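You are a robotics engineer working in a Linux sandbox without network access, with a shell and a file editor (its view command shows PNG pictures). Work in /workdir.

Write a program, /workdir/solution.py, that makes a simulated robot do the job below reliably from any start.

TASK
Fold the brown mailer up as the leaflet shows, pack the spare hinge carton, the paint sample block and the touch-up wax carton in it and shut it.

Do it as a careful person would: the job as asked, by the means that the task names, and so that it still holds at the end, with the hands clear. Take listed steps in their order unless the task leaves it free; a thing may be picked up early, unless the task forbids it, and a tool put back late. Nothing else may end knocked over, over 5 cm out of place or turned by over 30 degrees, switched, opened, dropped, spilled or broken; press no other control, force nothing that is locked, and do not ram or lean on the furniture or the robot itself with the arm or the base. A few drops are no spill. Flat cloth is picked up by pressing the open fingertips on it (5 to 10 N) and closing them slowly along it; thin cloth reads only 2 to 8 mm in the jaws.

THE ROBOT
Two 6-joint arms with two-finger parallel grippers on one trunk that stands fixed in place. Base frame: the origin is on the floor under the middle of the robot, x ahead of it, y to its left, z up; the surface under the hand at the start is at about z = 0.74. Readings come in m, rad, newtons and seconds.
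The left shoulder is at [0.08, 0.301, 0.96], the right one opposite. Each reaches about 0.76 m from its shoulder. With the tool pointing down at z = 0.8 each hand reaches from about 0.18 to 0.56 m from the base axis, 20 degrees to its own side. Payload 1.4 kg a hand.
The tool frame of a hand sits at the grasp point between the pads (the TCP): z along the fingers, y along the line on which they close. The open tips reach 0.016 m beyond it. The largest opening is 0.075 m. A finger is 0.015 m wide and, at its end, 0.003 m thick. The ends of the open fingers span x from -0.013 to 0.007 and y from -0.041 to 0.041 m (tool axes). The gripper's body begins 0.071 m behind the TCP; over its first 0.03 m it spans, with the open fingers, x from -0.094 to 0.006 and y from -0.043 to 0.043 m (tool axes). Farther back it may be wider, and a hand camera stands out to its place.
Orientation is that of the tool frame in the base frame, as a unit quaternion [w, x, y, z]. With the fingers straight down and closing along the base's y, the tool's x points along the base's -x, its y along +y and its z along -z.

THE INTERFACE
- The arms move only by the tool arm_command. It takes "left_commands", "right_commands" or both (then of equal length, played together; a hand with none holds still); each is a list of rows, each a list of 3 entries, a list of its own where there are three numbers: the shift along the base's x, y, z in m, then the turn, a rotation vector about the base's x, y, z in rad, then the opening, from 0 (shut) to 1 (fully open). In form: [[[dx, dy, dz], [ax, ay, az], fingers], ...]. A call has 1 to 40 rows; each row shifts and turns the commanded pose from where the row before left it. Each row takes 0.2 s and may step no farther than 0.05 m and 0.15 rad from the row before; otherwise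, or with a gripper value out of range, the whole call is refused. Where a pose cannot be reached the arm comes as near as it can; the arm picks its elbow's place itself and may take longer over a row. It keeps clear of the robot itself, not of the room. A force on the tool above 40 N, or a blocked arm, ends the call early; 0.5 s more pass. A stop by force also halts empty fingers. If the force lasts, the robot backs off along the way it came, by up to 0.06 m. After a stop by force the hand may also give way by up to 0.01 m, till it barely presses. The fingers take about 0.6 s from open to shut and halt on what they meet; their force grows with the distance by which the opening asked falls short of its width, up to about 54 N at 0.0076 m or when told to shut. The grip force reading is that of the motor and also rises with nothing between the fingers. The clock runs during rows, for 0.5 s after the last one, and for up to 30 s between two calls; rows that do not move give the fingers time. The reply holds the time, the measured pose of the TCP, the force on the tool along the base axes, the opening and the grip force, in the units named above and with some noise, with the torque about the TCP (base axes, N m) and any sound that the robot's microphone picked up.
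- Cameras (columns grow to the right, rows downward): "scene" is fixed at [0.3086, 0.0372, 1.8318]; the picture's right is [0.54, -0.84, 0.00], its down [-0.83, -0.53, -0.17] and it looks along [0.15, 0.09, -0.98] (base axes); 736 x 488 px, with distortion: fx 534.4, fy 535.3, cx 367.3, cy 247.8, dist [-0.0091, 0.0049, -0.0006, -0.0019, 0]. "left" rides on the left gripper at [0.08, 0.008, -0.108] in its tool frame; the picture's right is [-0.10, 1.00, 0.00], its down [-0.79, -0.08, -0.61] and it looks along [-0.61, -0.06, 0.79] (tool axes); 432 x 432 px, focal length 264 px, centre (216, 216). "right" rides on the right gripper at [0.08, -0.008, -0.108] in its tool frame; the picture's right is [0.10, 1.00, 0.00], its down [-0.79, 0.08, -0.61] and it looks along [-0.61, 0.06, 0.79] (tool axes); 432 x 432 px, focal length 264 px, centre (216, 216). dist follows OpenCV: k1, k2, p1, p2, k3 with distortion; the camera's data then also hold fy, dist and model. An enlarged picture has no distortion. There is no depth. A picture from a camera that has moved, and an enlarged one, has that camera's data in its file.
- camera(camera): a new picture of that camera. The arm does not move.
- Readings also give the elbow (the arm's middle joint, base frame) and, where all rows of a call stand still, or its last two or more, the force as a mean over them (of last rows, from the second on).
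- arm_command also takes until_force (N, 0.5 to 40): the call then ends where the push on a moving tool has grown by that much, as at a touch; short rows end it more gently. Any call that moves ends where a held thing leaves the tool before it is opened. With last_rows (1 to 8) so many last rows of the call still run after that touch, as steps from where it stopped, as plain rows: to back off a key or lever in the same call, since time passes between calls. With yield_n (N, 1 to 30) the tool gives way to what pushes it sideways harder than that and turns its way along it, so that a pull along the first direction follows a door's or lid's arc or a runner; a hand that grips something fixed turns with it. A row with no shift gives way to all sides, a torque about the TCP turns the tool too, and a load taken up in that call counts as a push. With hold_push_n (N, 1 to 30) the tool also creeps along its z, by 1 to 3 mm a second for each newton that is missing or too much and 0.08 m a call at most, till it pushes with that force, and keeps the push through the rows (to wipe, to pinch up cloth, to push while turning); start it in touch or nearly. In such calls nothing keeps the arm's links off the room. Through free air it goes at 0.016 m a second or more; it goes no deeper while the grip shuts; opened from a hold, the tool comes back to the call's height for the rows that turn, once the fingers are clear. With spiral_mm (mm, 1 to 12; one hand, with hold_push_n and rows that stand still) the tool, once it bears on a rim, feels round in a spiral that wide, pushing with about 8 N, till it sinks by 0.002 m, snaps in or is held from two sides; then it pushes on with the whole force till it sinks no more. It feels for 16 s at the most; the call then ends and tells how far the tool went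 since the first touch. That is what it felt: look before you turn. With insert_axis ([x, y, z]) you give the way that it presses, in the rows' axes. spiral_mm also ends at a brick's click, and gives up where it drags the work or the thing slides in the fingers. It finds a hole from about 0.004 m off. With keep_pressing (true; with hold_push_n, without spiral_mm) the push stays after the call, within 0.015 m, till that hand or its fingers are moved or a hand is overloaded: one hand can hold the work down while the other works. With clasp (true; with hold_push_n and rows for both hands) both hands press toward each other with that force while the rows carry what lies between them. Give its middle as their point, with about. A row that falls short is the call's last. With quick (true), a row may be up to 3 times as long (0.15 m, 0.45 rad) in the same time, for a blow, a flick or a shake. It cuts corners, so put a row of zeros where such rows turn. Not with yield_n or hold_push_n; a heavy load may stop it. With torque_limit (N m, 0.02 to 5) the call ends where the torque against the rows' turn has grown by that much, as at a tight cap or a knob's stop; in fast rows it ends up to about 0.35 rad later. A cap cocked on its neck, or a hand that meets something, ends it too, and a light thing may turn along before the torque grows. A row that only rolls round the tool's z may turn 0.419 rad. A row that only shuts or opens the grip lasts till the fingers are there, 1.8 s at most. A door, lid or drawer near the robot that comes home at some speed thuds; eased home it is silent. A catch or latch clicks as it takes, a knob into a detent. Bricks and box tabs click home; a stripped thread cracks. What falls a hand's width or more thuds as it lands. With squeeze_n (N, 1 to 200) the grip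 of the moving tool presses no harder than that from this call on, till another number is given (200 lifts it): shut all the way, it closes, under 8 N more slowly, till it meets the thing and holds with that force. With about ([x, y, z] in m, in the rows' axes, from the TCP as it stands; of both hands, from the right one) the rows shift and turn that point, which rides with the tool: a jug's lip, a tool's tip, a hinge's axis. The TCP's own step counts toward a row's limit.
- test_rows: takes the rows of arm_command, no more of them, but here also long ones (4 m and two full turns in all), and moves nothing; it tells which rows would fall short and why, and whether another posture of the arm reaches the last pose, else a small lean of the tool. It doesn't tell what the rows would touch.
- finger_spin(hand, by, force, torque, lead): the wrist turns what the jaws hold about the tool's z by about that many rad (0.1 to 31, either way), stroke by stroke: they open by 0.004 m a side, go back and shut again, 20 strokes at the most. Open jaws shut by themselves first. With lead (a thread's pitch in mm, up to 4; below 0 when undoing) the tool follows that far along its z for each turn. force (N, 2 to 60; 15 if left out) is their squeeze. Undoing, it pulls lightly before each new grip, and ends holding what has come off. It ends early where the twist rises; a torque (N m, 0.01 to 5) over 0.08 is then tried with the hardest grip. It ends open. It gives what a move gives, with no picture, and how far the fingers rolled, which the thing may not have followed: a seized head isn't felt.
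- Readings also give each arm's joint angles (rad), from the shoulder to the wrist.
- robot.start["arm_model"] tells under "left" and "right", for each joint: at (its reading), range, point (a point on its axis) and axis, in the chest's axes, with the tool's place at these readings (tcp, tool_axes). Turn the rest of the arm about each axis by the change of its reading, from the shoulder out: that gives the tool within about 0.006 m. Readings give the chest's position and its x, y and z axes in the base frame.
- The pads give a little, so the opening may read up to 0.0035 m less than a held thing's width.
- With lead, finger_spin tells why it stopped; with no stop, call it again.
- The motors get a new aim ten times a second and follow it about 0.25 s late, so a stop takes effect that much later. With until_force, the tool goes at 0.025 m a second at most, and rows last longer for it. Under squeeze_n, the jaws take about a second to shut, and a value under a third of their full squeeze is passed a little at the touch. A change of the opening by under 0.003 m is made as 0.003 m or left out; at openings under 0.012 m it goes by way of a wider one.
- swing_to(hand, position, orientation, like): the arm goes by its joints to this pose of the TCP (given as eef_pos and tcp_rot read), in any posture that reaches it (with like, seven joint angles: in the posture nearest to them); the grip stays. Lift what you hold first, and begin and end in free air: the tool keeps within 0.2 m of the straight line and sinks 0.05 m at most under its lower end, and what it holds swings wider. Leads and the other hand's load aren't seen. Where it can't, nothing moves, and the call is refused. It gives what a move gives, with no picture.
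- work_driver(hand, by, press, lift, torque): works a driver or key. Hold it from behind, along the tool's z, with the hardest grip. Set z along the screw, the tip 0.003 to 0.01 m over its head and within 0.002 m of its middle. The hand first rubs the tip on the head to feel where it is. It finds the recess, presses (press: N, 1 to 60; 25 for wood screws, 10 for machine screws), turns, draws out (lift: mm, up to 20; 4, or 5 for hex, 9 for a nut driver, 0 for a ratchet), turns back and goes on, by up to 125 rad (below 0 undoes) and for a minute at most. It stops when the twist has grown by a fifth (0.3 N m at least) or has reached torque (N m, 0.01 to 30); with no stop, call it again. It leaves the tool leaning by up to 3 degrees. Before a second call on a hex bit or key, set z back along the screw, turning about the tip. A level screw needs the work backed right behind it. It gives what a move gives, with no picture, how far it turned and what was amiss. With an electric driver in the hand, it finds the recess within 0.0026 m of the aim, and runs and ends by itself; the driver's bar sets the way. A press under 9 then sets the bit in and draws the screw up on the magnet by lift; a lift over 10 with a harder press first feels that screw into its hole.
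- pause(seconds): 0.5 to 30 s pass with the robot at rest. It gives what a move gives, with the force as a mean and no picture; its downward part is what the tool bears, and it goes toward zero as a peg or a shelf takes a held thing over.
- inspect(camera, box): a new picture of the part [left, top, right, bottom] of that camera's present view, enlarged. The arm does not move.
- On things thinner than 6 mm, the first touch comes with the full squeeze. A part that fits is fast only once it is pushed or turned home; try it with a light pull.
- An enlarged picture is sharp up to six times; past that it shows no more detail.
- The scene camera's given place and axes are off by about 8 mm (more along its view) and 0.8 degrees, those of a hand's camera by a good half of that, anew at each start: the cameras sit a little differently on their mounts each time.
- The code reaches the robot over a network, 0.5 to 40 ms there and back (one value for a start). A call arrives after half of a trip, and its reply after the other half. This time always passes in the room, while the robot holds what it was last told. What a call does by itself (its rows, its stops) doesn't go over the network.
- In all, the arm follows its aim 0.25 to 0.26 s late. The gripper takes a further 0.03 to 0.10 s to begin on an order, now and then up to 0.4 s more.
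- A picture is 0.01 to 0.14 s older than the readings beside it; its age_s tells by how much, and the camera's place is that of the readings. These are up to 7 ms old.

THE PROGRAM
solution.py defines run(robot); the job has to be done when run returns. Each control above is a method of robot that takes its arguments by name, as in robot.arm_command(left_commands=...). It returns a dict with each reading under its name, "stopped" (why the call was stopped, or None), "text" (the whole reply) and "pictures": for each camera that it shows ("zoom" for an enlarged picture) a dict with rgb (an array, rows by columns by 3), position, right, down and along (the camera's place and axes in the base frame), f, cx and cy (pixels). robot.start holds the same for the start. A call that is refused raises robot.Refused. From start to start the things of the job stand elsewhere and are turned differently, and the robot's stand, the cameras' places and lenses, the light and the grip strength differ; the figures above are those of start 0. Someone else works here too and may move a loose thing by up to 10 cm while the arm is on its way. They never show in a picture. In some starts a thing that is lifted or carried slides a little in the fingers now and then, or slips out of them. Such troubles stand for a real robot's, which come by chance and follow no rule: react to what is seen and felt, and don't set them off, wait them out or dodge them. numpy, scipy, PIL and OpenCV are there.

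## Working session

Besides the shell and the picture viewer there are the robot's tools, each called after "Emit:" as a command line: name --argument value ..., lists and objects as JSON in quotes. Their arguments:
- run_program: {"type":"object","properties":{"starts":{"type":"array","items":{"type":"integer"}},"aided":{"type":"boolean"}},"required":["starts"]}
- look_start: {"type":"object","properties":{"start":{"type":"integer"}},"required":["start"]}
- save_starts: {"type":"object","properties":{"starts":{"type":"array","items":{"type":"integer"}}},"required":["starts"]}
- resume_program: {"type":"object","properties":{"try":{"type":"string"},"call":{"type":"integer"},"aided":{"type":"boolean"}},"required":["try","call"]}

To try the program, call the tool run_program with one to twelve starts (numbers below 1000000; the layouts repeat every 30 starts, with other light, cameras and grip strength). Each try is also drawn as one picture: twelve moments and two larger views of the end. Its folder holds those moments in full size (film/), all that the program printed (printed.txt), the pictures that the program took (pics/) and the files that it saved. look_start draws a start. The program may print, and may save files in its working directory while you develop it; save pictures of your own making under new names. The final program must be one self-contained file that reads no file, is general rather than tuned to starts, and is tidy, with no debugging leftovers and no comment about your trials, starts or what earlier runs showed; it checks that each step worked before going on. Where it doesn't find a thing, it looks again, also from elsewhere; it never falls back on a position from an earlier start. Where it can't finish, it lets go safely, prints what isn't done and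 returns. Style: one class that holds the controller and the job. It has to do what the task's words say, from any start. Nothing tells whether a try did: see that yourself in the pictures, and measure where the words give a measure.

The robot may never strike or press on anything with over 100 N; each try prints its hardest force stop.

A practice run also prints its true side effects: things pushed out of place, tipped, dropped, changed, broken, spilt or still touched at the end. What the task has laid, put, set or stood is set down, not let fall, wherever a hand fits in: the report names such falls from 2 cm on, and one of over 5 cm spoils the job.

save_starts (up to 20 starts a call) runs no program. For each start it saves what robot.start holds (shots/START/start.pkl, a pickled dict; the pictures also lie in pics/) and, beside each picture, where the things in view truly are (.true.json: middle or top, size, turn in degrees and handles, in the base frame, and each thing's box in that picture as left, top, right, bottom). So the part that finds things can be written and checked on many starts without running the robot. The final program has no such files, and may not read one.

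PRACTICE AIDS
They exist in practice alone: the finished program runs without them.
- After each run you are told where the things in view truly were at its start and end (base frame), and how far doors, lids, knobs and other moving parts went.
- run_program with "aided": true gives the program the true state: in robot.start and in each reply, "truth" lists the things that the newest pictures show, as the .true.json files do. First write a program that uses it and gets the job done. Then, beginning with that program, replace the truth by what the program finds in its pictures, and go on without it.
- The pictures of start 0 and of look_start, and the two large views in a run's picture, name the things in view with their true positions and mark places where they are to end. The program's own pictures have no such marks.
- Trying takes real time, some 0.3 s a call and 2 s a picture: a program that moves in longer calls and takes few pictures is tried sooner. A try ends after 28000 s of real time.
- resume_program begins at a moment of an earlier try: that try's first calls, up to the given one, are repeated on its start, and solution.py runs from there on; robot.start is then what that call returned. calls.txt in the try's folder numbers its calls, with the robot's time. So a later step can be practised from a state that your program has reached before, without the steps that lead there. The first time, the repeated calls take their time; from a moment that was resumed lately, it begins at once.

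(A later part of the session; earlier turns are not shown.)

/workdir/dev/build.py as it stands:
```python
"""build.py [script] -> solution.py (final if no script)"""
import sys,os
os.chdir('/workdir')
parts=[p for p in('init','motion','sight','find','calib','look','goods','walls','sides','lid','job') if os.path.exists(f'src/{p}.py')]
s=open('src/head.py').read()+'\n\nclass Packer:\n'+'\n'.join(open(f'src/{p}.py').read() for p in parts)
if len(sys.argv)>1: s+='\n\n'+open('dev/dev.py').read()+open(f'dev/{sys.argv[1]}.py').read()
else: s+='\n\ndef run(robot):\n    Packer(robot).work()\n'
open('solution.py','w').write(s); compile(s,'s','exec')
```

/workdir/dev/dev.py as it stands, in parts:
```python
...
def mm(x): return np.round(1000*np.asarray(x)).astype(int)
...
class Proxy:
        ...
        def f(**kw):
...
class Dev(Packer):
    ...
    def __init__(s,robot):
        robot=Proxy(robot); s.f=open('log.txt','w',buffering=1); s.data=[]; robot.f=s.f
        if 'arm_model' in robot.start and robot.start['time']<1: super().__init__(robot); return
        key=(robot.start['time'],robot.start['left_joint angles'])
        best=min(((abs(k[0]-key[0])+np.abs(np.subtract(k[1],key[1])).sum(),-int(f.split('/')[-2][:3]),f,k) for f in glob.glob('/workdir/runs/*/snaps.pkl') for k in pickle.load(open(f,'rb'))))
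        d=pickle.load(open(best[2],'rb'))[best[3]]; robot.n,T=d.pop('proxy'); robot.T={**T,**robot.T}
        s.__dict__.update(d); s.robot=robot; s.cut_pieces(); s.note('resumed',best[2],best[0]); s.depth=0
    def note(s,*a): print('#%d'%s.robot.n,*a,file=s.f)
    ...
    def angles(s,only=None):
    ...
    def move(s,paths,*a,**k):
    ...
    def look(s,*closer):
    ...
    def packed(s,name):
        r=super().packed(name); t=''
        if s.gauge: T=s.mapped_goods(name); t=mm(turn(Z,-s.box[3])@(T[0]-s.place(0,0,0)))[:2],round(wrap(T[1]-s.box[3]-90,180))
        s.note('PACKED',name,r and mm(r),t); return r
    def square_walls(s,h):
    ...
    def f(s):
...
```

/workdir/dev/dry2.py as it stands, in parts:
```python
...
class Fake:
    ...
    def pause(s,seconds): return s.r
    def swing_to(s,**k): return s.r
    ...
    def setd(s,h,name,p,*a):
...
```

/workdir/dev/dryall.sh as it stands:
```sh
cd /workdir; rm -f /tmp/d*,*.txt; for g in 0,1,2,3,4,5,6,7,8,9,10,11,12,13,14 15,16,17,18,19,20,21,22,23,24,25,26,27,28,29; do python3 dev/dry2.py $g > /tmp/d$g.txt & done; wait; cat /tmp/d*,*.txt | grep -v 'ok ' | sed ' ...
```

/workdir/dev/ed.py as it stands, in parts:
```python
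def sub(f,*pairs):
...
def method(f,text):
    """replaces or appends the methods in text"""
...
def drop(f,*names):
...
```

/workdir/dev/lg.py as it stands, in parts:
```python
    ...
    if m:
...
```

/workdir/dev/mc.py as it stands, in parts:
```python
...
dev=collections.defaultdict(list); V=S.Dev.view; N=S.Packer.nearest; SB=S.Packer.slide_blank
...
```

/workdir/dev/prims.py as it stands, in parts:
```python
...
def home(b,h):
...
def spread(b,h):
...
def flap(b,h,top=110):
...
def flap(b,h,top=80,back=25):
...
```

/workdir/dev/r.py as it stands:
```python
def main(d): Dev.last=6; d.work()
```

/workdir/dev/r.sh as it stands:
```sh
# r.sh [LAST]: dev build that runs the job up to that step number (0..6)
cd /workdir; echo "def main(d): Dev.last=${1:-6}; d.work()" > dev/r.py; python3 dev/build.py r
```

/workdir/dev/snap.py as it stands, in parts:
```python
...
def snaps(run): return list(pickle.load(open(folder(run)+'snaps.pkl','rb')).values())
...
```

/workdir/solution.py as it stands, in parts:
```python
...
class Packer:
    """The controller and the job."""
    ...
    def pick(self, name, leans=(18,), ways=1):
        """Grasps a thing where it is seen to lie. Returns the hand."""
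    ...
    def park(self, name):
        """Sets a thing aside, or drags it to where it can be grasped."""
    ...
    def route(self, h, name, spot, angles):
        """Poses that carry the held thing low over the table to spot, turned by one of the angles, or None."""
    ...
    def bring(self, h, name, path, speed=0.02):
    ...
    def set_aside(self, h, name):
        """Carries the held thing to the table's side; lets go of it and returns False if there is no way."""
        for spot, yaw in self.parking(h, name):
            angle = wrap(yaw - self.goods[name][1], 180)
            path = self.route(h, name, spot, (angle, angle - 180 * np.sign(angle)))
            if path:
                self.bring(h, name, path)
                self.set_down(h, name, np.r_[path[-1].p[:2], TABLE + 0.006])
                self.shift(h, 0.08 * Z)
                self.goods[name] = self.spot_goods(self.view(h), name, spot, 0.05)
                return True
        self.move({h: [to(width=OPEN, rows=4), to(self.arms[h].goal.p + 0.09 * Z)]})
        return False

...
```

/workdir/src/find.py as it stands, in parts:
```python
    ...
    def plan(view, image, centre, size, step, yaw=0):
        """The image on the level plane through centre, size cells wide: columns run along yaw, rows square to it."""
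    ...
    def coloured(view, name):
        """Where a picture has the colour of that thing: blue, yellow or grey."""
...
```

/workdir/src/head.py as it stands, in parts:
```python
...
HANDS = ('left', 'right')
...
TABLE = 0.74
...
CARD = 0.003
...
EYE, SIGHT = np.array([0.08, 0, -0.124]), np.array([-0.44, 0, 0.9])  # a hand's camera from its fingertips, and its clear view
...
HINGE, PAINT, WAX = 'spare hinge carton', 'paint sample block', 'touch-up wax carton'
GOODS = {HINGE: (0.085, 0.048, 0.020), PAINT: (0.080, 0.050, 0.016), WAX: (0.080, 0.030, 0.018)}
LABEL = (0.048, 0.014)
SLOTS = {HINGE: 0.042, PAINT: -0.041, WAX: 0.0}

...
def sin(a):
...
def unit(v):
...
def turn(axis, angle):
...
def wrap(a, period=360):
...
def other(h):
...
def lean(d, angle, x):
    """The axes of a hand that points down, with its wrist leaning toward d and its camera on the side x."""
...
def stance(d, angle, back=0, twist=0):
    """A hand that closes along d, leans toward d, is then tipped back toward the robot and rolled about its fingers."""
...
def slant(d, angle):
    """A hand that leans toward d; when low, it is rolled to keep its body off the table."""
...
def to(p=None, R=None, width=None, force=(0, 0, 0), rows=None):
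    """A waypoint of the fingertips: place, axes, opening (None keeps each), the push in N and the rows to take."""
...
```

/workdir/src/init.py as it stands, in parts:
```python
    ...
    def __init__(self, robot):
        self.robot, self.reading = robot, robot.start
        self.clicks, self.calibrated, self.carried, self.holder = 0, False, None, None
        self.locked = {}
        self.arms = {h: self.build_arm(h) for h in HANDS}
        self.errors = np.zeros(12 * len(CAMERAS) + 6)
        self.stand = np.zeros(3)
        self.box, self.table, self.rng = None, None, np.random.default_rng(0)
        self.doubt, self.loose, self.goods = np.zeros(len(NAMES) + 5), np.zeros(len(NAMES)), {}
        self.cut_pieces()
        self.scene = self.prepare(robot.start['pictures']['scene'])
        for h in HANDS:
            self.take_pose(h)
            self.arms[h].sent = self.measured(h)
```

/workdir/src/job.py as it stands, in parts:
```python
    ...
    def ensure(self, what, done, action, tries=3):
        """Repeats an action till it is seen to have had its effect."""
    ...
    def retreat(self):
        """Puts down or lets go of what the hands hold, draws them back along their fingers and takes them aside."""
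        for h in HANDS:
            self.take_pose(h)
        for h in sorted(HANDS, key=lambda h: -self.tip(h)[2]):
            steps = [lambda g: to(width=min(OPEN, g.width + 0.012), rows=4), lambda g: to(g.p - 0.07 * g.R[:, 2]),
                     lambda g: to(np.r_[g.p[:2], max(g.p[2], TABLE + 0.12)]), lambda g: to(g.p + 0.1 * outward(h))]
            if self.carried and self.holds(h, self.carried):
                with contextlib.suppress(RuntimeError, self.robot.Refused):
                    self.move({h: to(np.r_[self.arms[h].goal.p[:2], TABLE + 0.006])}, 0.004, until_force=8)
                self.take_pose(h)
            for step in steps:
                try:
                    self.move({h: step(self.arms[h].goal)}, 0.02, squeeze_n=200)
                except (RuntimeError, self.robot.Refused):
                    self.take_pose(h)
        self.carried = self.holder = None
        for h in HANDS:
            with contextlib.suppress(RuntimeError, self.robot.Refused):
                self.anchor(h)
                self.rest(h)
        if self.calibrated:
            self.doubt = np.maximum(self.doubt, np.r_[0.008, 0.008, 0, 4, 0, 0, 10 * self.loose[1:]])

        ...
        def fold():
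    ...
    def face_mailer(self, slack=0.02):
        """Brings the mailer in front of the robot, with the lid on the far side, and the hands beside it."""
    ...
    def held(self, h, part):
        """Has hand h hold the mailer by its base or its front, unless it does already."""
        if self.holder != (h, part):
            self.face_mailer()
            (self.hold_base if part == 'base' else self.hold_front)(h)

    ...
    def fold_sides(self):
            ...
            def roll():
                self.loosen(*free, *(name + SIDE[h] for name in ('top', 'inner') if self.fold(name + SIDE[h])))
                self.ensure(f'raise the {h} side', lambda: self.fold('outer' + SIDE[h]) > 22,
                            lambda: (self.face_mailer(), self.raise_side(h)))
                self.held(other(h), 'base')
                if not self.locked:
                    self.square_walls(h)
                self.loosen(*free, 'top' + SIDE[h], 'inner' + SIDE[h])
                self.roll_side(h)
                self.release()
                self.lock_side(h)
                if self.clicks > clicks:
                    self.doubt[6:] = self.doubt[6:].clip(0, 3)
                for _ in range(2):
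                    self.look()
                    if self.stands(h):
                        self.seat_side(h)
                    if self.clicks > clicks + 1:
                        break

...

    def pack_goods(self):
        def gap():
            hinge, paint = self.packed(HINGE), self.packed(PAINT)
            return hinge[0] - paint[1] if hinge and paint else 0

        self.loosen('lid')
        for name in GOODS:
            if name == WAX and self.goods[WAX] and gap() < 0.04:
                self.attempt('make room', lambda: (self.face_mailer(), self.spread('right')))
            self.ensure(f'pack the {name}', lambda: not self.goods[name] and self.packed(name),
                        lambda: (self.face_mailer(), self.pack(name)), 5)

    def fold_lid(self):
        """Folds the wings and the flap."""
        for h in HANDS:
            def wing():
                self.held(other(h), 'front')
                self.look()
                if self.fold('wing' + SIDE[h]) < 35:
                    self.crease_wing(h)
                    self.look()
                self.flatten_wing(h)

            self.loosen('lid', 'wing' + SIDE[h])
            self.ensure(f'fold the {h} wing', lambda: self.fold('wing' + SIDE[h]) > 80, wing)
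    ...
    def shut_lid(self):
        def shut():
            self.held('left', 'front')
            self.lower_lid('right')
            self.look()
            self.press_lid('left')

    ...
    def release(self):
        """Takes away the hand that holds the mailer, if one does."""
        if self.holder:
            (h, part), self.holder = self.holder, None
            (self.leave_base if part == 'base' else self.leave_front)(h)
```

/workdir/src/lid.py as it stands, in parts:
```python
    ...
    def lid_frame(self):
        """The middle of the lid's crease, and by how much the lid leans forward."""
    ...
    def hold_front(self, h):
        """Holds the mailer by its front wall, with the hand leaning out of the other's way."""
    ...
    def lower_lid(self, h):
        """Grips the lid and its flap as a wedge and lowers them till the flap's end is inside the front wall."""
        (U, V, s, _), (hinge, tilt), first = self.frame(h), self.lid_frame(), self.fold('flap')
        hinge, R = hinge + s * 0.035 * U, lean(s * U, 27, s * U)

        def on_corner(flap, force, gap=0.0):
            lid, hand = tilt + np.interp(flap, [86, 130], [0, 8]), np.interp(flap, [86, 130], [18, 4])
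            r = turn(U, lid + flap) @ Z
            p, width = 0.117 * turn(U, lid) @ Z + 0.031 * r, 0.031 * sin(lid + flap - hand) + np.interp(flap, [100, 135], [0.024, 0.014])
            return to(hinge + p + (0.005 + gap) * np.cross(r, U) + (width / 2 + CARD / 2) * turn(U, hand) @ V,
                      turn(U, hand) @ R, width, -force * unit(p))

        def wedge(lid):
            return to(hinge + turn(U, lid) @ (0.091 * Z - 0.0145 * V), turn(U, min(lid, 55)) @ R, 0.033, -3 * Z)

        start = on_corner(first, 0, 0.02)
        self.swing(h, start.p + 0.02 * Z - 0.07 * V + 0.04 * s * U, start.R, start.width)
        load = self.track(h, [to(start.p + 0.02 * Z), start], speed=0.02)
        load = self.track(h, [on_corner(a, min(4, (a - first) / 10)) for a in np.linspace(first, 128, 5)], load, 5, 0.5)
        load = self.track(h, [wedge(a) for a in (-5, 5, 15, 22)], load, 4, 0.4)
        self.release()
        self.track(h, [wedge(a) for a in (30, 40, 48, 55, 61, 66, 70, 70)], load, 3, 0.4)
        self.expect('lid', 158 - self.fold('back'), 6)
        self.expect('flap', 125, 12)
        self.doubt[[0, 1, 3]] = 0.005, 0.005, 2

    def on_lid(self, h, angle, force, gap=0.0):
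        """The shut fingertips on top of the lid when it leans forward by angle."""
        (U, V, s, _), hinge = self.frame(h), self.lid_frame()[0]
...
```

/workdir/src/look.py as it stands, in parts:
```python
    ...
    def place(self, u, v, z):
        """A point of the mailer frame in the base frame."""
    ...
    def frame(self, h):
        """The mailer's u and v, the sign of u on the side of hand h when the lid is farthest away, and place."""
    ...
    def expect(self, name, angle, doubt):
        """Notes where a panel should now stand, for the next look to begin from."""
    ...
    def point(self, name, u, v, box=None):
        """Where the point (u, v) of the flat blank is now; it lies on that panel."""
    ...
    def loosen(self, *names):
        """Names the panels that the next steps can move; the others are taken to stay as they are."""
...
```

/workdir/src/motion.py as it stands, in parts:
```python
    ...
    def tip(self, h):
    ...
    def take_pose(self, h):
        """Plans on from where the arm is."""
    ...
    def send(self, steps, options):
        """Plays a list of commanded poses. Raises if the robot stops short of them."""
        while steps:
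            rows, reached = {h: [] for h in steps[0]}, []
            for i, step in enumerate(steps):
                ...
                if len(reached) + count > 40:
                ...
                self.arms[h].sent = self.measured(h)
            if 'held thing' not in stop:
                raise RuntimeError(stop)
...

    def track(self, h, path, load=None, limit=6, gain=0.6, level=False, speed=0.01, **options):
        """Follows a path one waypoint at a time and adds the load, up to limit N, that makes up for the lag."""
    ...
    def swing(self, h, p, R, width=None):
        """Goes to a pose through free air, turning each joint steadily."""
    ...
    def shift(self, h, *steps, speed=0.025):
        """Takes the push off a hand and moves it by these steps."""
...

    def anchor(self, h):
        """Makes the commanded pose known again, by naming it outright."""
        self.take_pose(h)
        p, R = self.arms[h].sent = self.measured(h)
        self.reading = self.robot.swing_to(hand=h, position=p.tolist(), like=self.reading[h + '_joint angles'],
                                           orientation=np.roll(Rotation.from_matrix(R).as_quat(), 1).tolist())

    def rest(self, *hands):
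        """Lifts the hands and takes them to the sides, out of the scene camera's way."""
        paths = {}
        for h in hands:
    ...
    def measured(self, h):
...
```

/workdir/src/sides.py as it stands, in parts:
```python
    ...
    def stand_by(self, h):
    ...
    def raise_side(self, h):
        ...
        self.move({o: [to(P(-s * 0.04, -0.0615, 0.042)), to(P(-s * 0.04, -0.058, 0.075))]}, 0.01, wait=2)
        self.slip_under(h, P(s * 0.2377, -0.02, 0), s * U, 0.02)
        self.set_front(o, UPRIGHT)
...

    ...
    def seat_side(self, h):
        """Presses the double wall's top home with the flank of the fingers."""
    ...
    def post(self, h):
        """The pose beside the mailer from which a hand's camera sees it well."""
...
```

```bash
cd /workdir
cat > /tmp/e.py <<'E'
import sys; sys.path.insert(0,'dev')
from ed import *
method('motion','''
    def anchor(self, h):
        """Makes the commanded pose known again by naming it outright, where the robot allows that."""
        self.take_pose(h)
        p, R = self.measured(h)
        with contextlib.suppress(self.robot.Refused):
            self.reading = self.robot.swing_to(hand=h, position=p.tolist(), like=self.reading[h + '_joint angles'],
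                                               orientation=np.roll(Rotation.from_matrix(R).as_quat(), 1).tolist())
            self.arms[h].sent = p, R
''')
sub('motion',"if 'held thing' not in stop:","if self.carried or 'held thing' not in stop:")
sub('head',"SLOTS = {HINGE: 0.042, PAINT: -0.041, WAX: 0.0}","SLOTS = {HINGE: (0.053, 12), PAINT: (-0.053, -12), WAX: (0.0, 0)}  # u, and how far the hand leans off the side wall")
drop('goods','spread')
method('goods','''
    def set_down(self, h, name, *path):
        """Lowers the held thing along a path of the fingertips, and lets go at its end."""
        load = self.track(h, [to(p) for p in path[:-1]], speed=0.02)
        self.move({h: to(path[-1], force=load - Z)}, 0.008, wait=1)
        if self.tip(h)[2] > path[-1][2] + 0.008:
            load = self.track(h, [to(path[-1] + 0.025 * Z)] * 2, load, gain=0.9)
            self.move({h: to(path[-1], force=load - Z)}, 0.008, wait=1)
        self.carried = None
        self.move({h: to(width=GOODS[name][1] + 0.009, force=load - Z, rows=4)}, wait=1)

    def pack(self, name):
        """Lays a thing into the mailer, lengthwise from front to back."""
        h = self.pick(name)
        if h is None:
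            return self.park(name)
        (_, V, s, P), x = self.frame(h), self.arms[h].goal.R[:, 0]
        angle = wrap(self.box[3] - 90 - math.degrees(math.atan2(x[1], x[0])))
        path = self.route(h, name, np.maximum(P(s * 0.21, -0.01, 0), [0.405, -1, 0]), (angle, angle - 360 * np.sign(angle)))
        if path is None:
            return self.set_aside(h, name)
        u, tilt = SLOTS[name]
        if name == WAX and len(self.spans) == 2:
            u = (self.spans[HINGE][0] + self.spans[PAINT][1]) / 2
        p, up = P(u, -0.009, CARD + 0.006 + GOODS[name][1] / 2 * abs(sin(tilt))), turn(V, -tilt / 2) @ Z - 0.15 * V
        self.bring(h, name, path)
        self.bring(h, name, [to(P(s * 0.17, -0.035, 0.092)), to(p + 0.083 * up, turn(V, -tilt) @ path[-1].R)], 0.03)
        self.doubt[[0, 1, 3]] = 0.004, 0.004, 2
        self.set_down(h, name, p + 0.07 * up, p + 0.024 * up, p)
        self.shift(h, 0.03 * up, 0.07 * up, speed=0.02)
        self.stand_by(h)

    def packed(self, name):
        """Whether a thing is seen inside the mailer. Notes its least and its greatest u."""
        length, width, height = GOODS[name]
        for camera in ('scene', *HANDS):
            if camera in HANDS:
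                U, _, s, P = self.frame(camera)
                R = stance(s * U, 25, 5)
                self.swing(camera, P(s * 0.11, -0.1, 0.3) - R @ EYE, R)
            view = self.view(camera, self.place(0, 0, height), 0.13)
            if camera in HANDS:
                self.stand_by(camera)
            colour = self.coloured(view, name) * (name != WAX or view.shade > np.median(view.shade) - 0.15)
            inside = self.plan(view, colour, self.place(0, 0, CARD + height), 191, 0.001, self.box[3])[40:151] > 0.5
            for step, size in ((cv2.MORPH_CLOSE, 7), (cv2.MORPH_OPEN, 9)):
                inside = cv2.morphologyEx(inside.astype(np.uint8), step, np.ones((size, size)))
            for left, _, across, _, area in sorted(cv2.connectedComponentsWithStats(inside)[2][1:], key=lambda blob: -blob[4])[:1]:
                if area > 0.25e6 * length * width:
                    self.spans[name] = np.array([left, left + across]) / 1000 - 0.095
                    return True
        return False
''')
sub('goods',"self.set_down(h, name, np.r_[path[-1].p[:2], TABLE + 0.006])","self.set_down(h, name, *(np.r_[path[-1].p[:2], TABLE + z] for z in (0.018, 0.006)))")
sub('init',"self.locked = {}","self.locked, self.spans = {}, {}")
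method('job','''
    def pack_goods(self):
        self.loosen('lid')
        for name in GOODS:
            self.ensure(f'pack the {name}', lambda: not self.goods[name] and self.packed(name),
                        lambda: (self.face_mailer(), self.pack(name)), 5)

    def shut_lid(self):
        def shut():
            if self.lid_frame()[1] > 62 and self.fold('flap') > 90:
                self.touch_lid('left')
            else:
                self.ensure('open the lid again', lambda: self.lid_frame()[1] < 0, lambda: self.open_lid('right'), 2)
                self.fold_lid()
                self.held('left', 'front')
                self.lower_lid('right')
                self.look()
                self.touch_lid('left')
                self.draw_out('right')
            self.press_lid('left')

        self.ensure('shut the lid', lambda: self.lid_frame()[1] > 86, shut)
        self.rest(*HANDS)
''')
sub('job',"""            with contextlib.suppress(RuntimeError, self.robot.Refused):
                self.anchor(h)
                self.rest(h)""","""            self.anchor(h)
            with contextlib.suppress(RuntimeError, self.robot.Refused):
                self.rest(h)""")
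sub('lid',"""        self.track(h, [wedge(a) for a in (30, 40, 48, 55, 61, 66, 70, 70)], load, 3, 0.4)
        self.expect('lid', 158 - self.fold('back'), 6)
        self.expect('flap', 125, 12)
        self.doubt[[0, 1, 3]] = 0.005, 0.005, 2
""","""        self.expect('lid', 158 - self.fold('back'), 6)
        self.expect('flap', 125, 12)
        self.doubt[[0, 1, 3]] = 0.005, 0.005, 2
        load = self.track(h, [wedge(a) for a in (30, 40, 48, 55, 61, 66)], load, 3, 0.4)
        self.track(h, [wedge(70)] * 3, load, 3, 0.8)
""")
drop('lid','press_lid')
method('lid','''
    def touch_lid(self, h):
        """Sets the fingertips on the lid and holds it so low that the flap stays behind the front wall."""
        (U, _, s, _), tilt = self.frame(h), self.lid_frame()[1]
        start, low = self.on_lid(h, tilt, 0, 0.02), self.on_lid(h, max(tilt, 73), 3.5)
        self.swing(h, start.p + 0.03 * Z + 0.02 * s * U, start.R, 0)
        load = self.track(h, [start, start])
        self.move({h: [to(self.on_lid(h, tilt, 0).p, force=load), to(low.p, force=load + low.force, rows=3)]}, 0.01, wait=2)

    def draw_out(self, h):
        """Draws the fingers off the lid and its flap."""
        U, grip = self.frame(h)[0], self.arms[h].goal
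        axes = [turn(U, -up) @ grip.R for up in (0, 10, 30)]
        self.move({h: [to(grip.p - out * R[:, 2] + 0.003 * Z, R) for out, R in zip((0.015, 0.04, 0.08), axes)]}, 0.01)
        self.swing(h, *self.post(h))

    def press_lid(self, h):
        """Presses the lid home."""
        for angle, force in ((77, 3), (82, 6), (88, 8), (90, 12), (90, 20)):
            self.move({h: self.on_lid(h, angle, force)}, 0.008, wait=2)
        self.pause(12)
        self.move({h: [to(rows=4), self.on_lid(h, 90, 0, 0.06)]}, 0.01)
        self.stand_by(h)
        self.expect('lid', 178 - self.fold('back'), 6)
        self.expect('flap', 90, 5)

    def open_lid(self, h):
        """Pushes the lid back by the end of its flap. The other hand holds the mailer as soon as it can get at it."""
        (U, _, s, _), (hinge, tilt) = self.frame(h), self.lid_frame()
        end = turn(U, -tilt) @ (self.point('flap', s * 0.035, 0.303) - hinge)

        def before(lid, force, gap=0.0):
            p, R = turn(U, lid) @ end, turn(U, np.clip(lid, 0, 55)) @ lean(s * U, 27, s * U)
            t = unit(np.cross(p, U))
            return to(hinge + p + 0.022 * R[:, 2] - (0.008 + gap) * t, R, 0, force * t)

        self.release()
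        start, half = before(tilt, 0, 0.015), min(tilt, 15)
        self.swing(h, start.p - 0.06 * start.R[:, 2], start.R, 0)
        load = self.track(h, [start] + [before(a, 1.5) for a in np.linspace(tilt, half, 5)], limit=3, gain=0.4)
        self.hold_front(other(h))
        self.track(h, [before(a, 3) for a in np.linspace(half, -55, 7)[1:]], load, 5, 0.5)
        self.move({h: [before(-35, 2), before(-15, 0), before(0, 0, 0.015)]}, 0.015)
        self.shift(h, 0.06 * Z + 0.03 * s * U)
        self.swing(h, *self.post(h))
        self.expect('lid', -15, 12)
        self.expect('flap', self.fold('flap'), 12)
        self.doubt[[0, 1, 3]] = 0.008, 0.008, 4
''')
method('walls','''
    def slip_under(self, h, edge, d, depth, height=0.0):
        """Slides the fingertips under a raised edge that faces d: along the table, or that high over it."""
        p, push = edge + (CARD + height) * Z, 0 if height else 2
        self.move({h: to(edge + 0.02 * d + 0.04 * Z, slant(d, 55), 0)}, 0.04, 0.14)
        self.move({h: [to(p + 0.02 * d), to(force=-push * Z, rows=2), to(p - depth * d, force=-push * (Z + 0.75 * d))]}, 0.01, wait=1)
''')
sub('sides',"P(s * 0.2377, -0.02, 0), s * U, 0.02)","P(s * 0.2377, -0.02, 0), s * U, 0.02, 0.006)")
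sub('dev/dev.py',"s.note('PACKED',name,r and mm(r),t); return r","s.note('PACKED',name,r and mm(s.spans[name]),t); return r",
 "s.__dict__.update(d); s.robot=robot;","s.spans={}; s.__dict__.update(d); s.robot=robot;")
E
python3 /tmp/e.py; grep -n "spread\|packed" dev/dry2.py dev/mc.py; sed -n 1,200p dev/dry2.py; sh dev/r.sh
```

```text
dev/dry2.py:36:    sb=S.Packer.slide_blank; D.slide_blank=lambda s,*a:(print('/',end=''),sb(s,*a)); D.calibrate=cal; D.look=lambda s,*a,**k:None; D.packed=lambda s,n:(0,0); D.clicks=property(lambda s:s.robot.r.rows,lambda s,v:None); D.snap=lambda s,n:None; D.holds=lambda s,h,n:True
"""dry2.py start[,start..] : runs solution.py's main on a kinematic fake robot; vision replaced by expectations"""
import sys,pickle,json,numpy as np,os,traceback
sys.path.insert(0,'/workdir'); sys.path.insert(0,'/workdir/dev'); os.makedirs('/tmp/dry',exist_ok=True); os.chdir('/tmp/dry')
import solution as S
from scipy.spatial.transform import Rotation as Rot
class Fake:
    Refused=KeyError
    def __init__(s,st):
        s.start=pickle.load(open(f'/workdir/shots/{st}/start.pkl','rb'))
        s.start['truth']=json.load(open(f'/workdir/shots/{st}/pics/000_scene.true.json'))['things']
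        s.r={k:v for k,v in s.start.items() if k not in('truth','pictures')}; s.rows=0
    def arm_command(s,**kw):
        s.r=dict(s.r)
        for h in S.HANDS:
            if h+'_commands' in kw:
                assert 0<len(kw[h+'_commands'])<=40; s.rows+=len(kw[h+'_commands'])
                a=s.d.arms[h]; q=np.zeros(7); q[S.JOINTS]=a.q-a.offset-s.d.bend(h,a.q); a.pull=q[S.JOINTS]; s.r[h+'_joint angles']=list(q); s.r[h+'_gripper_width']=a.goal.width
                s.r[h+'_eef_pos']=list(a.sent[0]); s.r[h+'_tcp_rot']=list(np.roll(Rot.from_matrix(a.sent[1]).as_quat(),1))
        return s.r
    def camera(s,camera): return dict(pictures={camera:s.start['pictures'][camera]})
    def inspect(s,camera,box): return dict(pictures={'zoom':s.start['pictures'][camera]})
    def pause(s,seconds): return s.r
    def swing_to(s,**k): return s.r
def make(st):
    f=Fake(st); f.d=d=S.Dev(f); return d
def fake_vision(d):
    D=S.Dev; T=d.robot.T
    for n,xy in((S.HINGE,(.45,.4)),(S.PAINT,(.33,.45)),(S.WAX,(.35,-.4))): T.setdefault(n,dict(centre=[*xy,0],yaw=0))
    def cal(s): s.box=s.true_box(); s.calibrated=True
    def spot(s,view,name,around,span,floor=0): return (np.array(around,float),s.yaw0[name]) if span==0.05 else s.now[name]
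    d.now={n:(np.r_[T[n]['centre'][:2],S.TABLE],T[n]['yaw']) for n in S.GOODS}
    def setd(s,h,name,p,*a):
        g=s.arms[h].goal; x=S.unit(g.R[:,0]*[1,1,0]); s.now[name]=((p-0.015*x)*[1,1,0]+S.TABLE*S.Z,np.degrees(np.arctan2(x[1],x[0]))); S.Packer.set_down(s,h,name,p,*a)
    def pull(s,h,name):
        S.Packer.pull(s,h,name); p,y=s.now[name]; s.now[name]=(p+0.07*S.unit(0.42*(S.X+S.outward(h))+S.TABLE*S.Z-p),y); print('[pull %s %.2f %.2f %d]'%(name[:5],*p[:2],y),end=' ')
    sb=S.Packer.slide_blank; D.slide_blank=lambda s,*a:(print('/',end=''),sb(s,*a)); D.calibrate=cal; D.look=lambda s,*a,**k:None; D.packed=lambda s,n:(0,0); D.clicks=property(lambda s:s.robot.r.rows,lambda s,v:None); D.snap=lambda s,n:None; D.holds=lambda s,h,n:True
    D.spot_goods=lambda s,v,n,*a,**k:s.now[n]; D.seek_goods=lambda s,n:(s.rest(*S.HANDS),s.now[n])[1]; D.set_down=setd; D.pull=pull; D.angles=lambda s:''
    d.survey(); t=d.table; t.near=min(t.near,0.35); t.far=t.near+0.48; d.survey=lambda:None; D.view=lambda s,*a:None
if __name__=='__main__':
    V=S.Dev.view
    for st in (range(30) if sys.argv[1]=='all' else map(int,sys.argv[1].split(','))):
        S.Dev.view=V; d=make(st); fake_vision(d); print(st,end=': ')
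        import io,contextlib
        try:
            out=[]; S.print=lambda *a,**k:out.append(a[0][:90]) if 'file' not in k else None; S.main(d); print('ok' if len(out)==1 else 'BAD',d.robot.r.rows//5,'s',out[:-1][:3])
        except Exception as e: print(repr(e)[:70],'<'.join(f.name for f in traceback.extract_tb(e.__traceback__)[:1:-1]),'%.2f %.2f'%(d.table.near,d.table.far))
```

```bash
cd /workdir; python3 - <<'E'
import sys; sys.path.insert(0,'dev')
from ed import *
sub('dev/dry2.py',"def setd(s,h,name,p,*a):\n        g=s.arms[h].goal;","def setd(s,h,name,*a):\n        p=a[-1]; g=s.arms[h].goal;","S.Packer.set_down(s,h,name,p,*a)","S.Packer.set_down(s,h,name,*a)")
E
time sh dev/dryall.sh
```

```text
30
real	0m58.802s
user	1m46.054s
sys	0m0.512s
```

Emit:
resume_program --try "122_start12" --call 674 --aided true

```text
start 12: the program crashed; ended at 1209 s after 0 calls; force stops 0; side effects: none; picture: runs/123_start12/film.png
truly, at the start (base frame, m): brown mailer middle [0.413, -0.112, 0.741], turned 86.0 degrees; spare hinge carton middle [0.498, 0.259, 0.75], turned 44.0 degrees; brown mailer inside top [0.409, -0.112, 0.743], turned 86.0 degrees; paint sample block middle [0.342, 0.338, 0.748], turned -49.0 degrees; touch-up wax carton middle [0.313, -0.421, 0.749], turned 60.0 degrees; brown mailer back wall middle [0.319, -0.106, 0.741], turned to -0.0 degrees (shut 90.0, open 0.0); brown mailer lid middle [0.227, -0.099, 0.741], turned to -0.0 degrees (shut 90.0, open 0.0); brown mailer right back ear middle [0.329, 0.021, 0.741], turned to 0.0 degrees (shut 90.0, open 0.0); brown mailer left back ear middle [0.311, -0.233, 0.741], turned to 0.0 degrees (shut 90.0, open 0.0); brown mailer right inner wall middle [0.427,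 0.094, 0.741], turned to 0.0 degrees (shut 90.0, open 0.0); brown mailer left lid wing middle [0.218, -0.215, 0.741], turned to 0.0 degrees (shut 90.0, open 0.0); brown mailer right lid wing middle [0.234, 0.017, 0.741], turned to 0.0 degrees (shut 90.0, open 0.0); brown mailer right wall top middle [0.425, 0.059, 0.741], turned to 0.0 degrees (shut 90.0, open 0.0); brown mailer right outer wall middle [0.422, 0.024, 0.741], turned to 0.0 degrees (shut 90.0, open 0.0); brown mailer left outer wall middle [0.403, -0.248, 0.741], turned to 0.0 degrees (shut 90.0, open 0.0); brown mailer tuck flap middle [0.138, -0.093, 0.741], turned to -0.0 degrees (shut 90.0, open 0.0)
truly, at the end (base frame, m): brown mailer middle [0.407, -0.008, 0.741], turned -92.0 degrees; spare hinge carton middle [0.406, -0.058, 0.753], turned -1.0 degrees; brown mailer inside top [0.411, -0.008, 0.743], turned -92.0 degrees; paint sample block middle [0.412, 0.05, 0.751], turned -6.0 degrees; touch-up wax carton middle [0.41, -0.006, 0.752], turned -3.0 degrees; brown mailer right lid wing middle [0.401, -0.098, 0.82], turned to 94.3 degrees (shut 90.0, open 0.0); brown mailer right wall top middle [0.404, -0.108, 0.806], turned to 93.0 degrees (shut 90.0, open 0.0); brown mailer right front ear middle [0.371, -0.107, 0.772], turned to 89.6 degrees (shut 90.0, open 0.0); brown mailer right outer wall middle [0.404, -0.111, 0.774], turned to 89.6 degrees (shut 90.0, open 0.0); brown mailer left front ear middle [0.376, 0.093, 0.772], turned to 89.6 degrees (shut 90.0, open 0.0); brown mailer right inner wall middle [0.404, -0.104, 0.774], turned to 86.4 degrees (shut 90.0, open 0.0); brown mailer left outer wall middle [0.41, 0.096, 0.774], turned to 89.6 degrees (shut 90.0, open 0.0); brown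 mailer left inner wall middle [0.41, 0.089, 0.774], turned to 86.4 degrees (shut 90.0, open 0.0); brown mailer right back ear middle [0.438, -0.109, 0.772], turned to 89.6 degrees (shut 90.0, open 0.0); brown mailer tuck flap middle [0.342, -0.006, 0.86], turned to 61.7 degrees (shut 90.0, open 0.0); brown mailer lid middle [0.418, -0.008, 0.84], turned to 54.9 degrees (shut 90.0, open 0.0)
truly, parts that move: brown mailer back wall turns from 90 (shut) to 0 (open) degrees: -0 at the start, -0 to 151.1 on the way, 91.2 at the end; brown mailer lid turns from 90 (shut) to 0 (open) degrees: -0 at the start, -52.1 to 87.2 on the way, 54.9 at the end; brown mailer right back ear turns from 90 (shut) to 0 (open) degrees: 0 at the start, -39.9 to 162.4 on the way, 89.6 at the end; brown mailer left back ear turns from 90 (shut) to 0 (open) degrees: 0 at the start, -39.9 to 157.5 on the way, 89.6 at the end; brown mailer right inner wall turns from 90 (shut) to 0 (open) degrees: 0 at the start, 0 to 104.7 on the way, 86.4 at the end; brown mailer left lid wing turns from 90 (shut) to 0 (open) degrees: 0 at the start, -0.2 to 172 on the way, 91.9 at the end; brown mailer right lid wing turns from 90 (shut) to 0 (open) degrees: 0 at the start, -1.5 to 172 on the way, 94.3 at the end; brown mailer right wall top turns from 90 (shut) to 0 (open) degrees: 0 at the start, -0.1 to 99.3 on the way, 93 at the end
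Traceback (most recent call last):
  File "solution.py", line 1946, in run
    d=Dev(robot)
  File "solution.py", line 1880, in __init__
    best=min(((abs(k[0]-key[0])+np.abs(np.subtract(k[1],key[1])).sum(),-int(f.split('/')[-2][:3]),f,k) for f in glob.glob('/workdir/runs/*/snaps.pkl') for k in pickle.load(open(f,'rb'))))
  File "solution.py", line 1880, in <genexpr>
    best=min(((abs(k[0]-key[0])+np.abs(np.subtract(k[1],key[1])).sum(),-int(f.split('/')[-2][:3]),f,k) for f in glob.glob('/workdir/runs/*/snaps.pkl') for k in pickle.load(open(f,'rb'))))
                   ~^^^
TypeError: 'float' object is not subscriptable
```

```bash
cd /workdir; python3 - <<'E'
import sys; sys.path.insert(0,'dev')
from ed import *
sub('dev/dev.py',"for f in glob.glob('/workdir/runs/*/snaps.pkl') for k","for f in glob.glob('/workdir/runs/*_start%s/snaps.pkl'%open('/workdir/dev/resume').read().strip()) if int(f.split('/')[-2][:3])>121 for k")
E
echo 12 > dev/resume; sh dev/r.sh
```

```text
(no output)
```

Emit:
resume_program --try "122_start12" --call 674 --aided true

```text
start 12: the program ran to its end; ended at 2193 s after 604 calls; force stops 0; side effects: none; picture: runs/124_start12/film.png
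truly, at the start (base frame, m): brown mailer middle [0.413, -0.112, 0.741], turned 86.0 degrees; spare hinge carton middle [0.498, 0.259, 0.75], turned 44.0 degrees; brown mailer inside top [0.409, -0.112, 0.743], turned 86.0 degrees; paint sample block middle [0.342, 0.338, 0.748], turned -49.0 degrees; touch-up wax carton middle [0.313, -0.421, 0.749], turned 60.0 degrees; brown mailer back wall middle [0.319, -0.106, 0.741], turned to -0.0 degrees (shut 90.0, open 0.0); brown mailer lid middle [0.227, -0.099, 0.741], turned to -0.0 degrees (shut 90.0, open 0.0); brown mailer right back ear middle [0.329, 0.021, 0.741], turned to 0.0 degrees (shut 90.0, open 0.0); brown mailer left back ear middle [0.311, -0.233, 0.741], turned to 0.0 degrees (shut 90.0, open 0.0); brown mailer right inner wall middle [0.427, 0.094, 0.741], turned to 0.0 degrees (shut 90.0, open 0.0); brown mailer left lid wing middle [0.218, -0.215, 0.741], turned to 0.0 degrees (shut 90.0, open 0.0); brown mailer right lid wing middle [0.234, 0.017, 0.741], turned to 0.0 degrees (shut 90.0, open 0.0); brown mailer right wall top middle [0.425, 0.059, 0.741], turned to 0.0 degrees (shut 90.0, open 0.0); brown mailer right outer wall middle [0.422, 0.024, 0.741], turned to 0.0 degrees (shut 90.0, open 0.0); brown mailer left outer wall middle [0.403, -0.248, 0.741], turned to 0.0 degrees (shut 90.0, open 0.0); brown mailer tuck flap middle [0.138, -0.093, 0.741], turned to -0.0 degrees (shut 90.0, open 0.0)
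truly, at the end (base frame, m): brown mailer middle [0.474, -0.349, 0.742], turned -84.0 degrees; spare hinge carton middle [0.468, -0.42, 0.753], turned 7.0 degrees; touch-up wax carton middle [0.481, -0.373, 0.752], turned -3.0 degrees; brown mailer tuck flap middle [0.417, -0.356, 0.866], turned to 70.5 degrees (shut 90.0, open 0.0); brown mailer right lid wing middle [0.483, -0.44, 0.825], turned to 93.0 degrees (shut 90.0, open 0.0); brown mailer front wall middle [0.413, -0.356, 0.774], turned to 90.9 degrees (shut 90.0, open 0.0); brown mailer right wall top middle [0.485, -0.449, 0.806], turned to 92.3 degrees (shut 90.0, open 0.0); brown mailer right outer wall middle [0.485, -0.452, 0.774], turned to 89.6 degrees (shut 90.0, open 0.0); brown mailer right inner wall middle [0.485, -0.445, 0.774], turned to 87.0 degrees (shut 90.0, open 0.0); brown mailer lid middle [0.488, -0.348, 0.844], turned to 51.5 degrees (shut 90.0, open 0.0); brown mailer left lid wing middle [0.463, -0.26, 0.825], turned to 93.8 degrees (shut 90.0, open 0.0); brown mailer left wall top middle [0.463, -0.25, 0.806], turned to 95.0 degrees (shut 90.0, open 0.0)
truly, parts that move: brown mailer back wall turns from 90 (shut) to 0 (open) degrees: -0 at the start, -0 to 91.2 on the way, 90 at the end; brown mailer lid turns from 90 (shut) to 0 (open) degrees: -0 at the start, -0 to 54.9 on the way, 51.5 at the end; brown mailer right back ear turns from 90 (shut) to 0 (open) degrees: 0 at the start, 0 to 0 on the way, 0 at the end; brown mailer left back ear turns from 90 (shut) to 0 (open) degrees: 0 at the start, 0 to 0 on the way, 0 at the end; brown mailer right inner wall turns from 90 (shut) to 0 (open) degrees: 0 at the start, 0 to 87 on the way, 87 at the end; brown mailer left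 lid wing turns from 90 (shut) to 0 (open) degrees: 0 at the start, 0 to 100.8 on the way, 93.8 at the end; brown mailer right lid wing turns from 90 (shut) to 0 (open) degrees: 0 at the start, 0 to 94.3 on the way, 93 at the end; brown mailer right wall top turns from 90 (shut) to 0 (open) degrees: 0 at the start, 0 to 93 on the way, 92.3 at the end
Trying to shut the lid: could not open the lid again
Trying to shut the lid: could not open the lid again
Trying to open the lid again: stopped in row 12 (left hand): the arm was blocked; the commanded pose is now the measured one
Trying to open the lid again: stopped in row 12 (left hand): the arm was blocked; the commanded pose is now the measured one
Trying to shut the lid: could not open the lid again
Setback at shutting the lid: could not shut the lid
Trying to open the lid again: stopped in row 12 (left hand): the arm was blocked; the commanded pose is now the measured one
Trying to open the lid again: stopped in row 12 (left hand): the arm was blocked; the commanded pose is now the measured one
Trying to shut the lid: could not open the lid again
Trying to open the lid again: stopped in row 12 (left hand): the arm was blocked; the commanded pose is now the measured one
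Trying to open the lid again: stopped in row 12 (left hand): the arm was blocked; the commanded pose is now the measured one
Trying to shut the lid: could not open the lid again
Trying to open the lid again: stopped in row 13 (left hand): the arm was blocked; the commanded pose is now the measured one
Trying to open the lid again: stopped in row 14 (left hand): the arm was blocked; the commanded pose is now the measured one
Trying to shut the lid: could not open the lid again
Setback at shutting the lid: could not shut the lid
Trying to open the lid again: stopped in row 14 (left hand): the arm was blocked; the commanded pose is now the measured one
Trying to open the lid again: stopped in row 14 (left hand): the arm was blocked; the commanded pose is now the measured one
Trying to shut the lid: could not open the lid again
Trying to open the lid again: the right hand cannot reach [ 0.36 -0.42  0.86]
Trying to open the lid again: the right hand cannot reach [ 0.36 -0.42  0.86]
Trying to shut the lid: could not open the lid again
Trying to open the lid again: the right hand cannot reach [ 0.36 -0.42  0.86]
Trying to open the lid again: the right hand cannot reach [ 0.36 -0.42  0.86]
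Trying to shut the lid: could not open the lid again
Setback at shutting the lid: could not shut the lid
Not done: shutting the lid
```

```bash
cd /workdir; python3 dev/lg.py 124_12 'resumed' 'SNAP open' XXX | head -40; ls runs/124_start12/pics | grep png | head -8
```

```text
== 124_12
#674 resumed /workdir/runs/122_start12/snaps.pkl 0.0 
#674 STEP shut_lid 
#674 TRY shut the lid 
#674 TRY open the lid again 
#675 swing r e[-1 -4 -7]  FW=91 BW=91 L=55 TF=62 FE-=90 BE-=90 W-=92 O-=90 T-=93 I-=86 FE+=90 BE+=90 W+=94 O+=90 T+=93 I+=86 @407,-8/-92
#676 track r e[0 2 -2]  
#677 track r e[6 10 17] F[0 0 2]  L=49
#678 track r e[10 8 17] F[0 -1 1]  L=39
#679 track r e[4 1 5] F[-1 -1 1]  L=33
#680 track r e[-1 -3 -5] F[-1 -1 0]  BW=89 L=29 TF=64 @413,-8/-90
#681 track r e[-3 -3 -5] F[-1 -1 1]  L=24 @419,-7/-89
#682 swing l e[-5 4 -4] w45  L=34 TF=69 @425,-32/-83
#683 track l e[-4 3 -4] w45  L=44 @427,-34/-83
#684 hold_front l e[15 -18 22] F[0 0 -12] w3  L=49 W-=94 @421,-52/-90 t1
#685 track r e[14 -1 6] F[0 -1 1]  
#686 track r e[1 -4 0] F[0 -1 0]  
#687 track r e[2 -2 0]  
#688 track r e[0 -1 -4] F[0 0 -1]  
#689 track r e[-4 -3 -5] F[-1 0 -1]  @421,-52/-90
#690 track r e[-6 -2 -2] F[-1 0 -1]  
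#691 open_lid r e[-1 -2 -1]  
#692 shift r e[6 4 3]  @421,-53/-90
#693 swing r e[0 -3 0]  
#695 LOOK0 sr s141 2s 0,0/-0.3 T-:90(94) I-:90(86) W+:98(94) | 
#696 SNAP open the lid again 
1012_zoom.png
1038_zoom.png
1065_zoom.png
1081_zoom.png
1108_zoom.png
1134_zoom.png
1150_zoom.png
1167_zoom.png
```

```bash
cd /workdir; cat > /tmp/e.py <<'E'
import sys; sys.path.insert(0,'dev')
from ed import *
drop('sides','seat_side')
method('sides','''
    def hold_rim(self, h, v=-0.012):
        """Presses on the double wall's top with the flank of the fingers, which also seats its tabs."""
        U, _, s, P = self.frame(h)
        R = stance(s * U, 55, 22)
        p = P(s * 0.097, v, 0.076) + 0.018 * R[:, 2]
        self.move({h: [to(p + 0.022 * Z + 0.04 * s * U, R, 0), to(p + 0.018 * Z)]})
        self.track(h, [to(p + 0.012 * Z), to(p + 0.006 * Z)], level=True)
        self.move({h: [to(p, force=-8 * Z, rows=4), to(force=-20 * Z, rows=4)]}, wait=2, behind=0.018)
        self.holder = h, 'rim'

    def leave_rim(self, h):
        self.move({h: [to(rows=4), to(self.arms[h].goal.p + 0.032 * Z)]}, 0.015, behind=0.018)
        self.stand_by(h)
        self.doubt[[0, 1, 3]] = np.maximum(self.doubt[[0, 1, 3]], [0.003, 0.003, 1])
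''')
sub('job',"""                        self.seat_side(h)
""","""                        self.hold_rim(h)
                        self.release()
""","(self.leave_base if part == 'base' else self.leave_front)(h)","getattr(self, 'leave_' + part)(h)",
"(self.hold_base if part == 'base' else self.hold_front)(h)","getattr(self, 'hold_' + part)(h)",
"""            if self.lid_frame()[1] > 62 and self.fold('flap') > 90:
                self.touch_lid('left')
            else:
                self.ensure('open the lid again', lambda: self.lid_frame()[1] < 0, lambda: self.open_lid('right'), 2)
""","""            if self.lid_frame()[1] > 62 and self.fold('flap') > 90:
                self.touch_lid('left')
            else:
                self.ensure('open the lid again', lambda: self.lid_frame()[1] < 0, lambda: self.open_lid('right'), 1)
""")
method('lid','''
    def open_lid(self, h):
        """Pushes the lid back by the end of its flap, while the other hand holds the mailer by its rim."""
        (U, _, s, _), (hinge, tilt) = self.frame(h), self.lid_frame()
        end = turn(U, -tilt) @ (self.point('flap', -s * 0.01, 0.303) - hinge)

        def before(lid, force, gap=0.0):
            p, R = turn(U, lid) @ end, turn(U, np.clip(lid, 0, 55)) @ lean(s * U, 27, s * U)
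            t = unit(np.cross(p, U))
            return to(hinge + p + 0.022 * R[:, 2] - (0.008 + gap) * t, R, 0, force * t)

        self.release()
        self.swing(other(h), *self.post(other(h)))
        self.hold_rim(other(h), -0.04)
        start = before(tilt, 0, 0.015)
        self.swing(h, start.p - 0.06 * start.R[:, 2], start.R, 0)
        self.track(h, [start] + [before(a, min(2.5, (tilt - a) / 15)) for a in np.linspace(tilt, -55, 12)], limit=5, gain=0.4)
        self.move({h: [before(-35, 2), before(-15, 0), before(0, 0, 0.015)]}, 0.015)
        self.shift(h, 0.06 * Z + 0.03 * s * U)
        self.swing(h, *self.post(h))
        self.release()
        self.expect('lid', -15, 12)
        self.expect('flap', self.fold('flap'), 12)
        self.doubt[[0, 1, 3]] = 0.008, 0.008, 4
''')
E
python3 /tmp/e.py; cat > dev/s1.py <<'E'
def main(d):
    def once(what, done, action, tries=3, f=d.ensure): f(what, done, action, min(tries, 1 if 'lid' in what else 3))
    d.ensure=once; Dev.snap=lambda s,n:s.note('SNAP',n,s.angles()); d.shut_lid()
E
python3 dev/build.py s1
```

```text
(no output)
```

Emit:
resume_program --try "122_start12" --call 674 --aided true

```text
start 12: the program ran to its end; ended at 1330 s after 75 calls; force stops 0; side effects: none; picture: runs/125_start12/film.png
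truly, at the start (base frame, m): brown mailer middle [0.413, -0.112, 0.741], turned 86.0 degrees; spare hinge carton middle [0.498, 0.259, 0.75], turned 44.0 degrees; brown mailer inside top [0.409, -0.112, 0.743], turned 86.0 degrees; paint sample block middle [0.342, 0.338, 0.748], turned -49.0 degrees; touch-up wax carton middle [0.313, -0.421, 0.749], turned 60.0 degrees; brown mailer back wall middle [0.319, -0.106, 0.741], turned to -0.0 degrees (shut 90.0, open 0.0); brown mailer lid middle [0.227, -0.099, 0.741], turned to -0.0 degrees (shut 90.0, open 0.0); brown mailer right back ear middle [0.329, 0.021, 0.741], turned to 0.0 degrees (shut 90.0, open 0.0); brown mailer left back ear middle [0.311, -0.233, 0.741], turned to 0.0 degrees (shut 90.0, open 0.0); brown mailer right inner wall middle [0.427, 0.094, 0.741], turned to 0.0 degrees (shut 90.0, open 0.0); brown mailer left lid wing middle [0.218, -0.215, 0.741], turned to 0.0 degrees (shut 90.0, open 0.0); brown mailer right lid wing middle [0.234, 0.017, 0.741], turned to 0.0 degrees (shut 90.0, open 0.0); brown mailer right wall top middle [0.425, 0.059, 0.741], turned to 0.0 degrees (shut 90.0, open 0.0); brown mailer right outer wall middle [0.422, 0.024, 0.741], turned to 0.0 degrees (shut 90.0, open 0.0); brown mailer left outer wall middle [0.403, -0.248, 0.741], turned to 0.0 degrees (shut 90.0, open 0.0); brown mailer tuck flap middle [0.138, -0.093, 0.741], turned to -0.0 degrees (shut 90.0, open 0.0)
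truly, at the end (base frame, m): 
truly, parts that move: brown mailer back wall turns from 90 (shut) to 0 (open) degrees: -0 at the start, -0 to 91.2 on the way, 91.2 at the end; brown mailer lid turns from 90 (shut) to 0 (open) degrees: -0 at the start, -50 to 91.1 on the way, 91 at the end; brown mailer right back ear turns from 90 (shut) to 0 (open) degrees: 0 at the start, 0 to 0 on the way, 0 at the end; brown mailer left back ear turns from 90 (shut) to 0 (open) degrees: 0 at the start, 0 to 89.6 on the way, 89.6 at the end; brown mailer right inner wall turns from 90 (shut) to 0 (open) degrees: 0 at the start, 0 to 86.4 on the way, 86.4 at the end; brown mailer left lid wing turns from 90 (shut) to 0 (open) degrees: 0 at the start, 0 to 104.8 on the way, 93.8 at the end; brown mailer right lid wing turns from 90 (shut) to 0 (open) degrees: 0 at the start, 0 to 94.3 on the way, 94.2 at the end; brown mailer right wall top turns from 90 (shut) to 0 (open) degrees: 0 at the start, 0 to 93 on the way, 92.9 at the end
```

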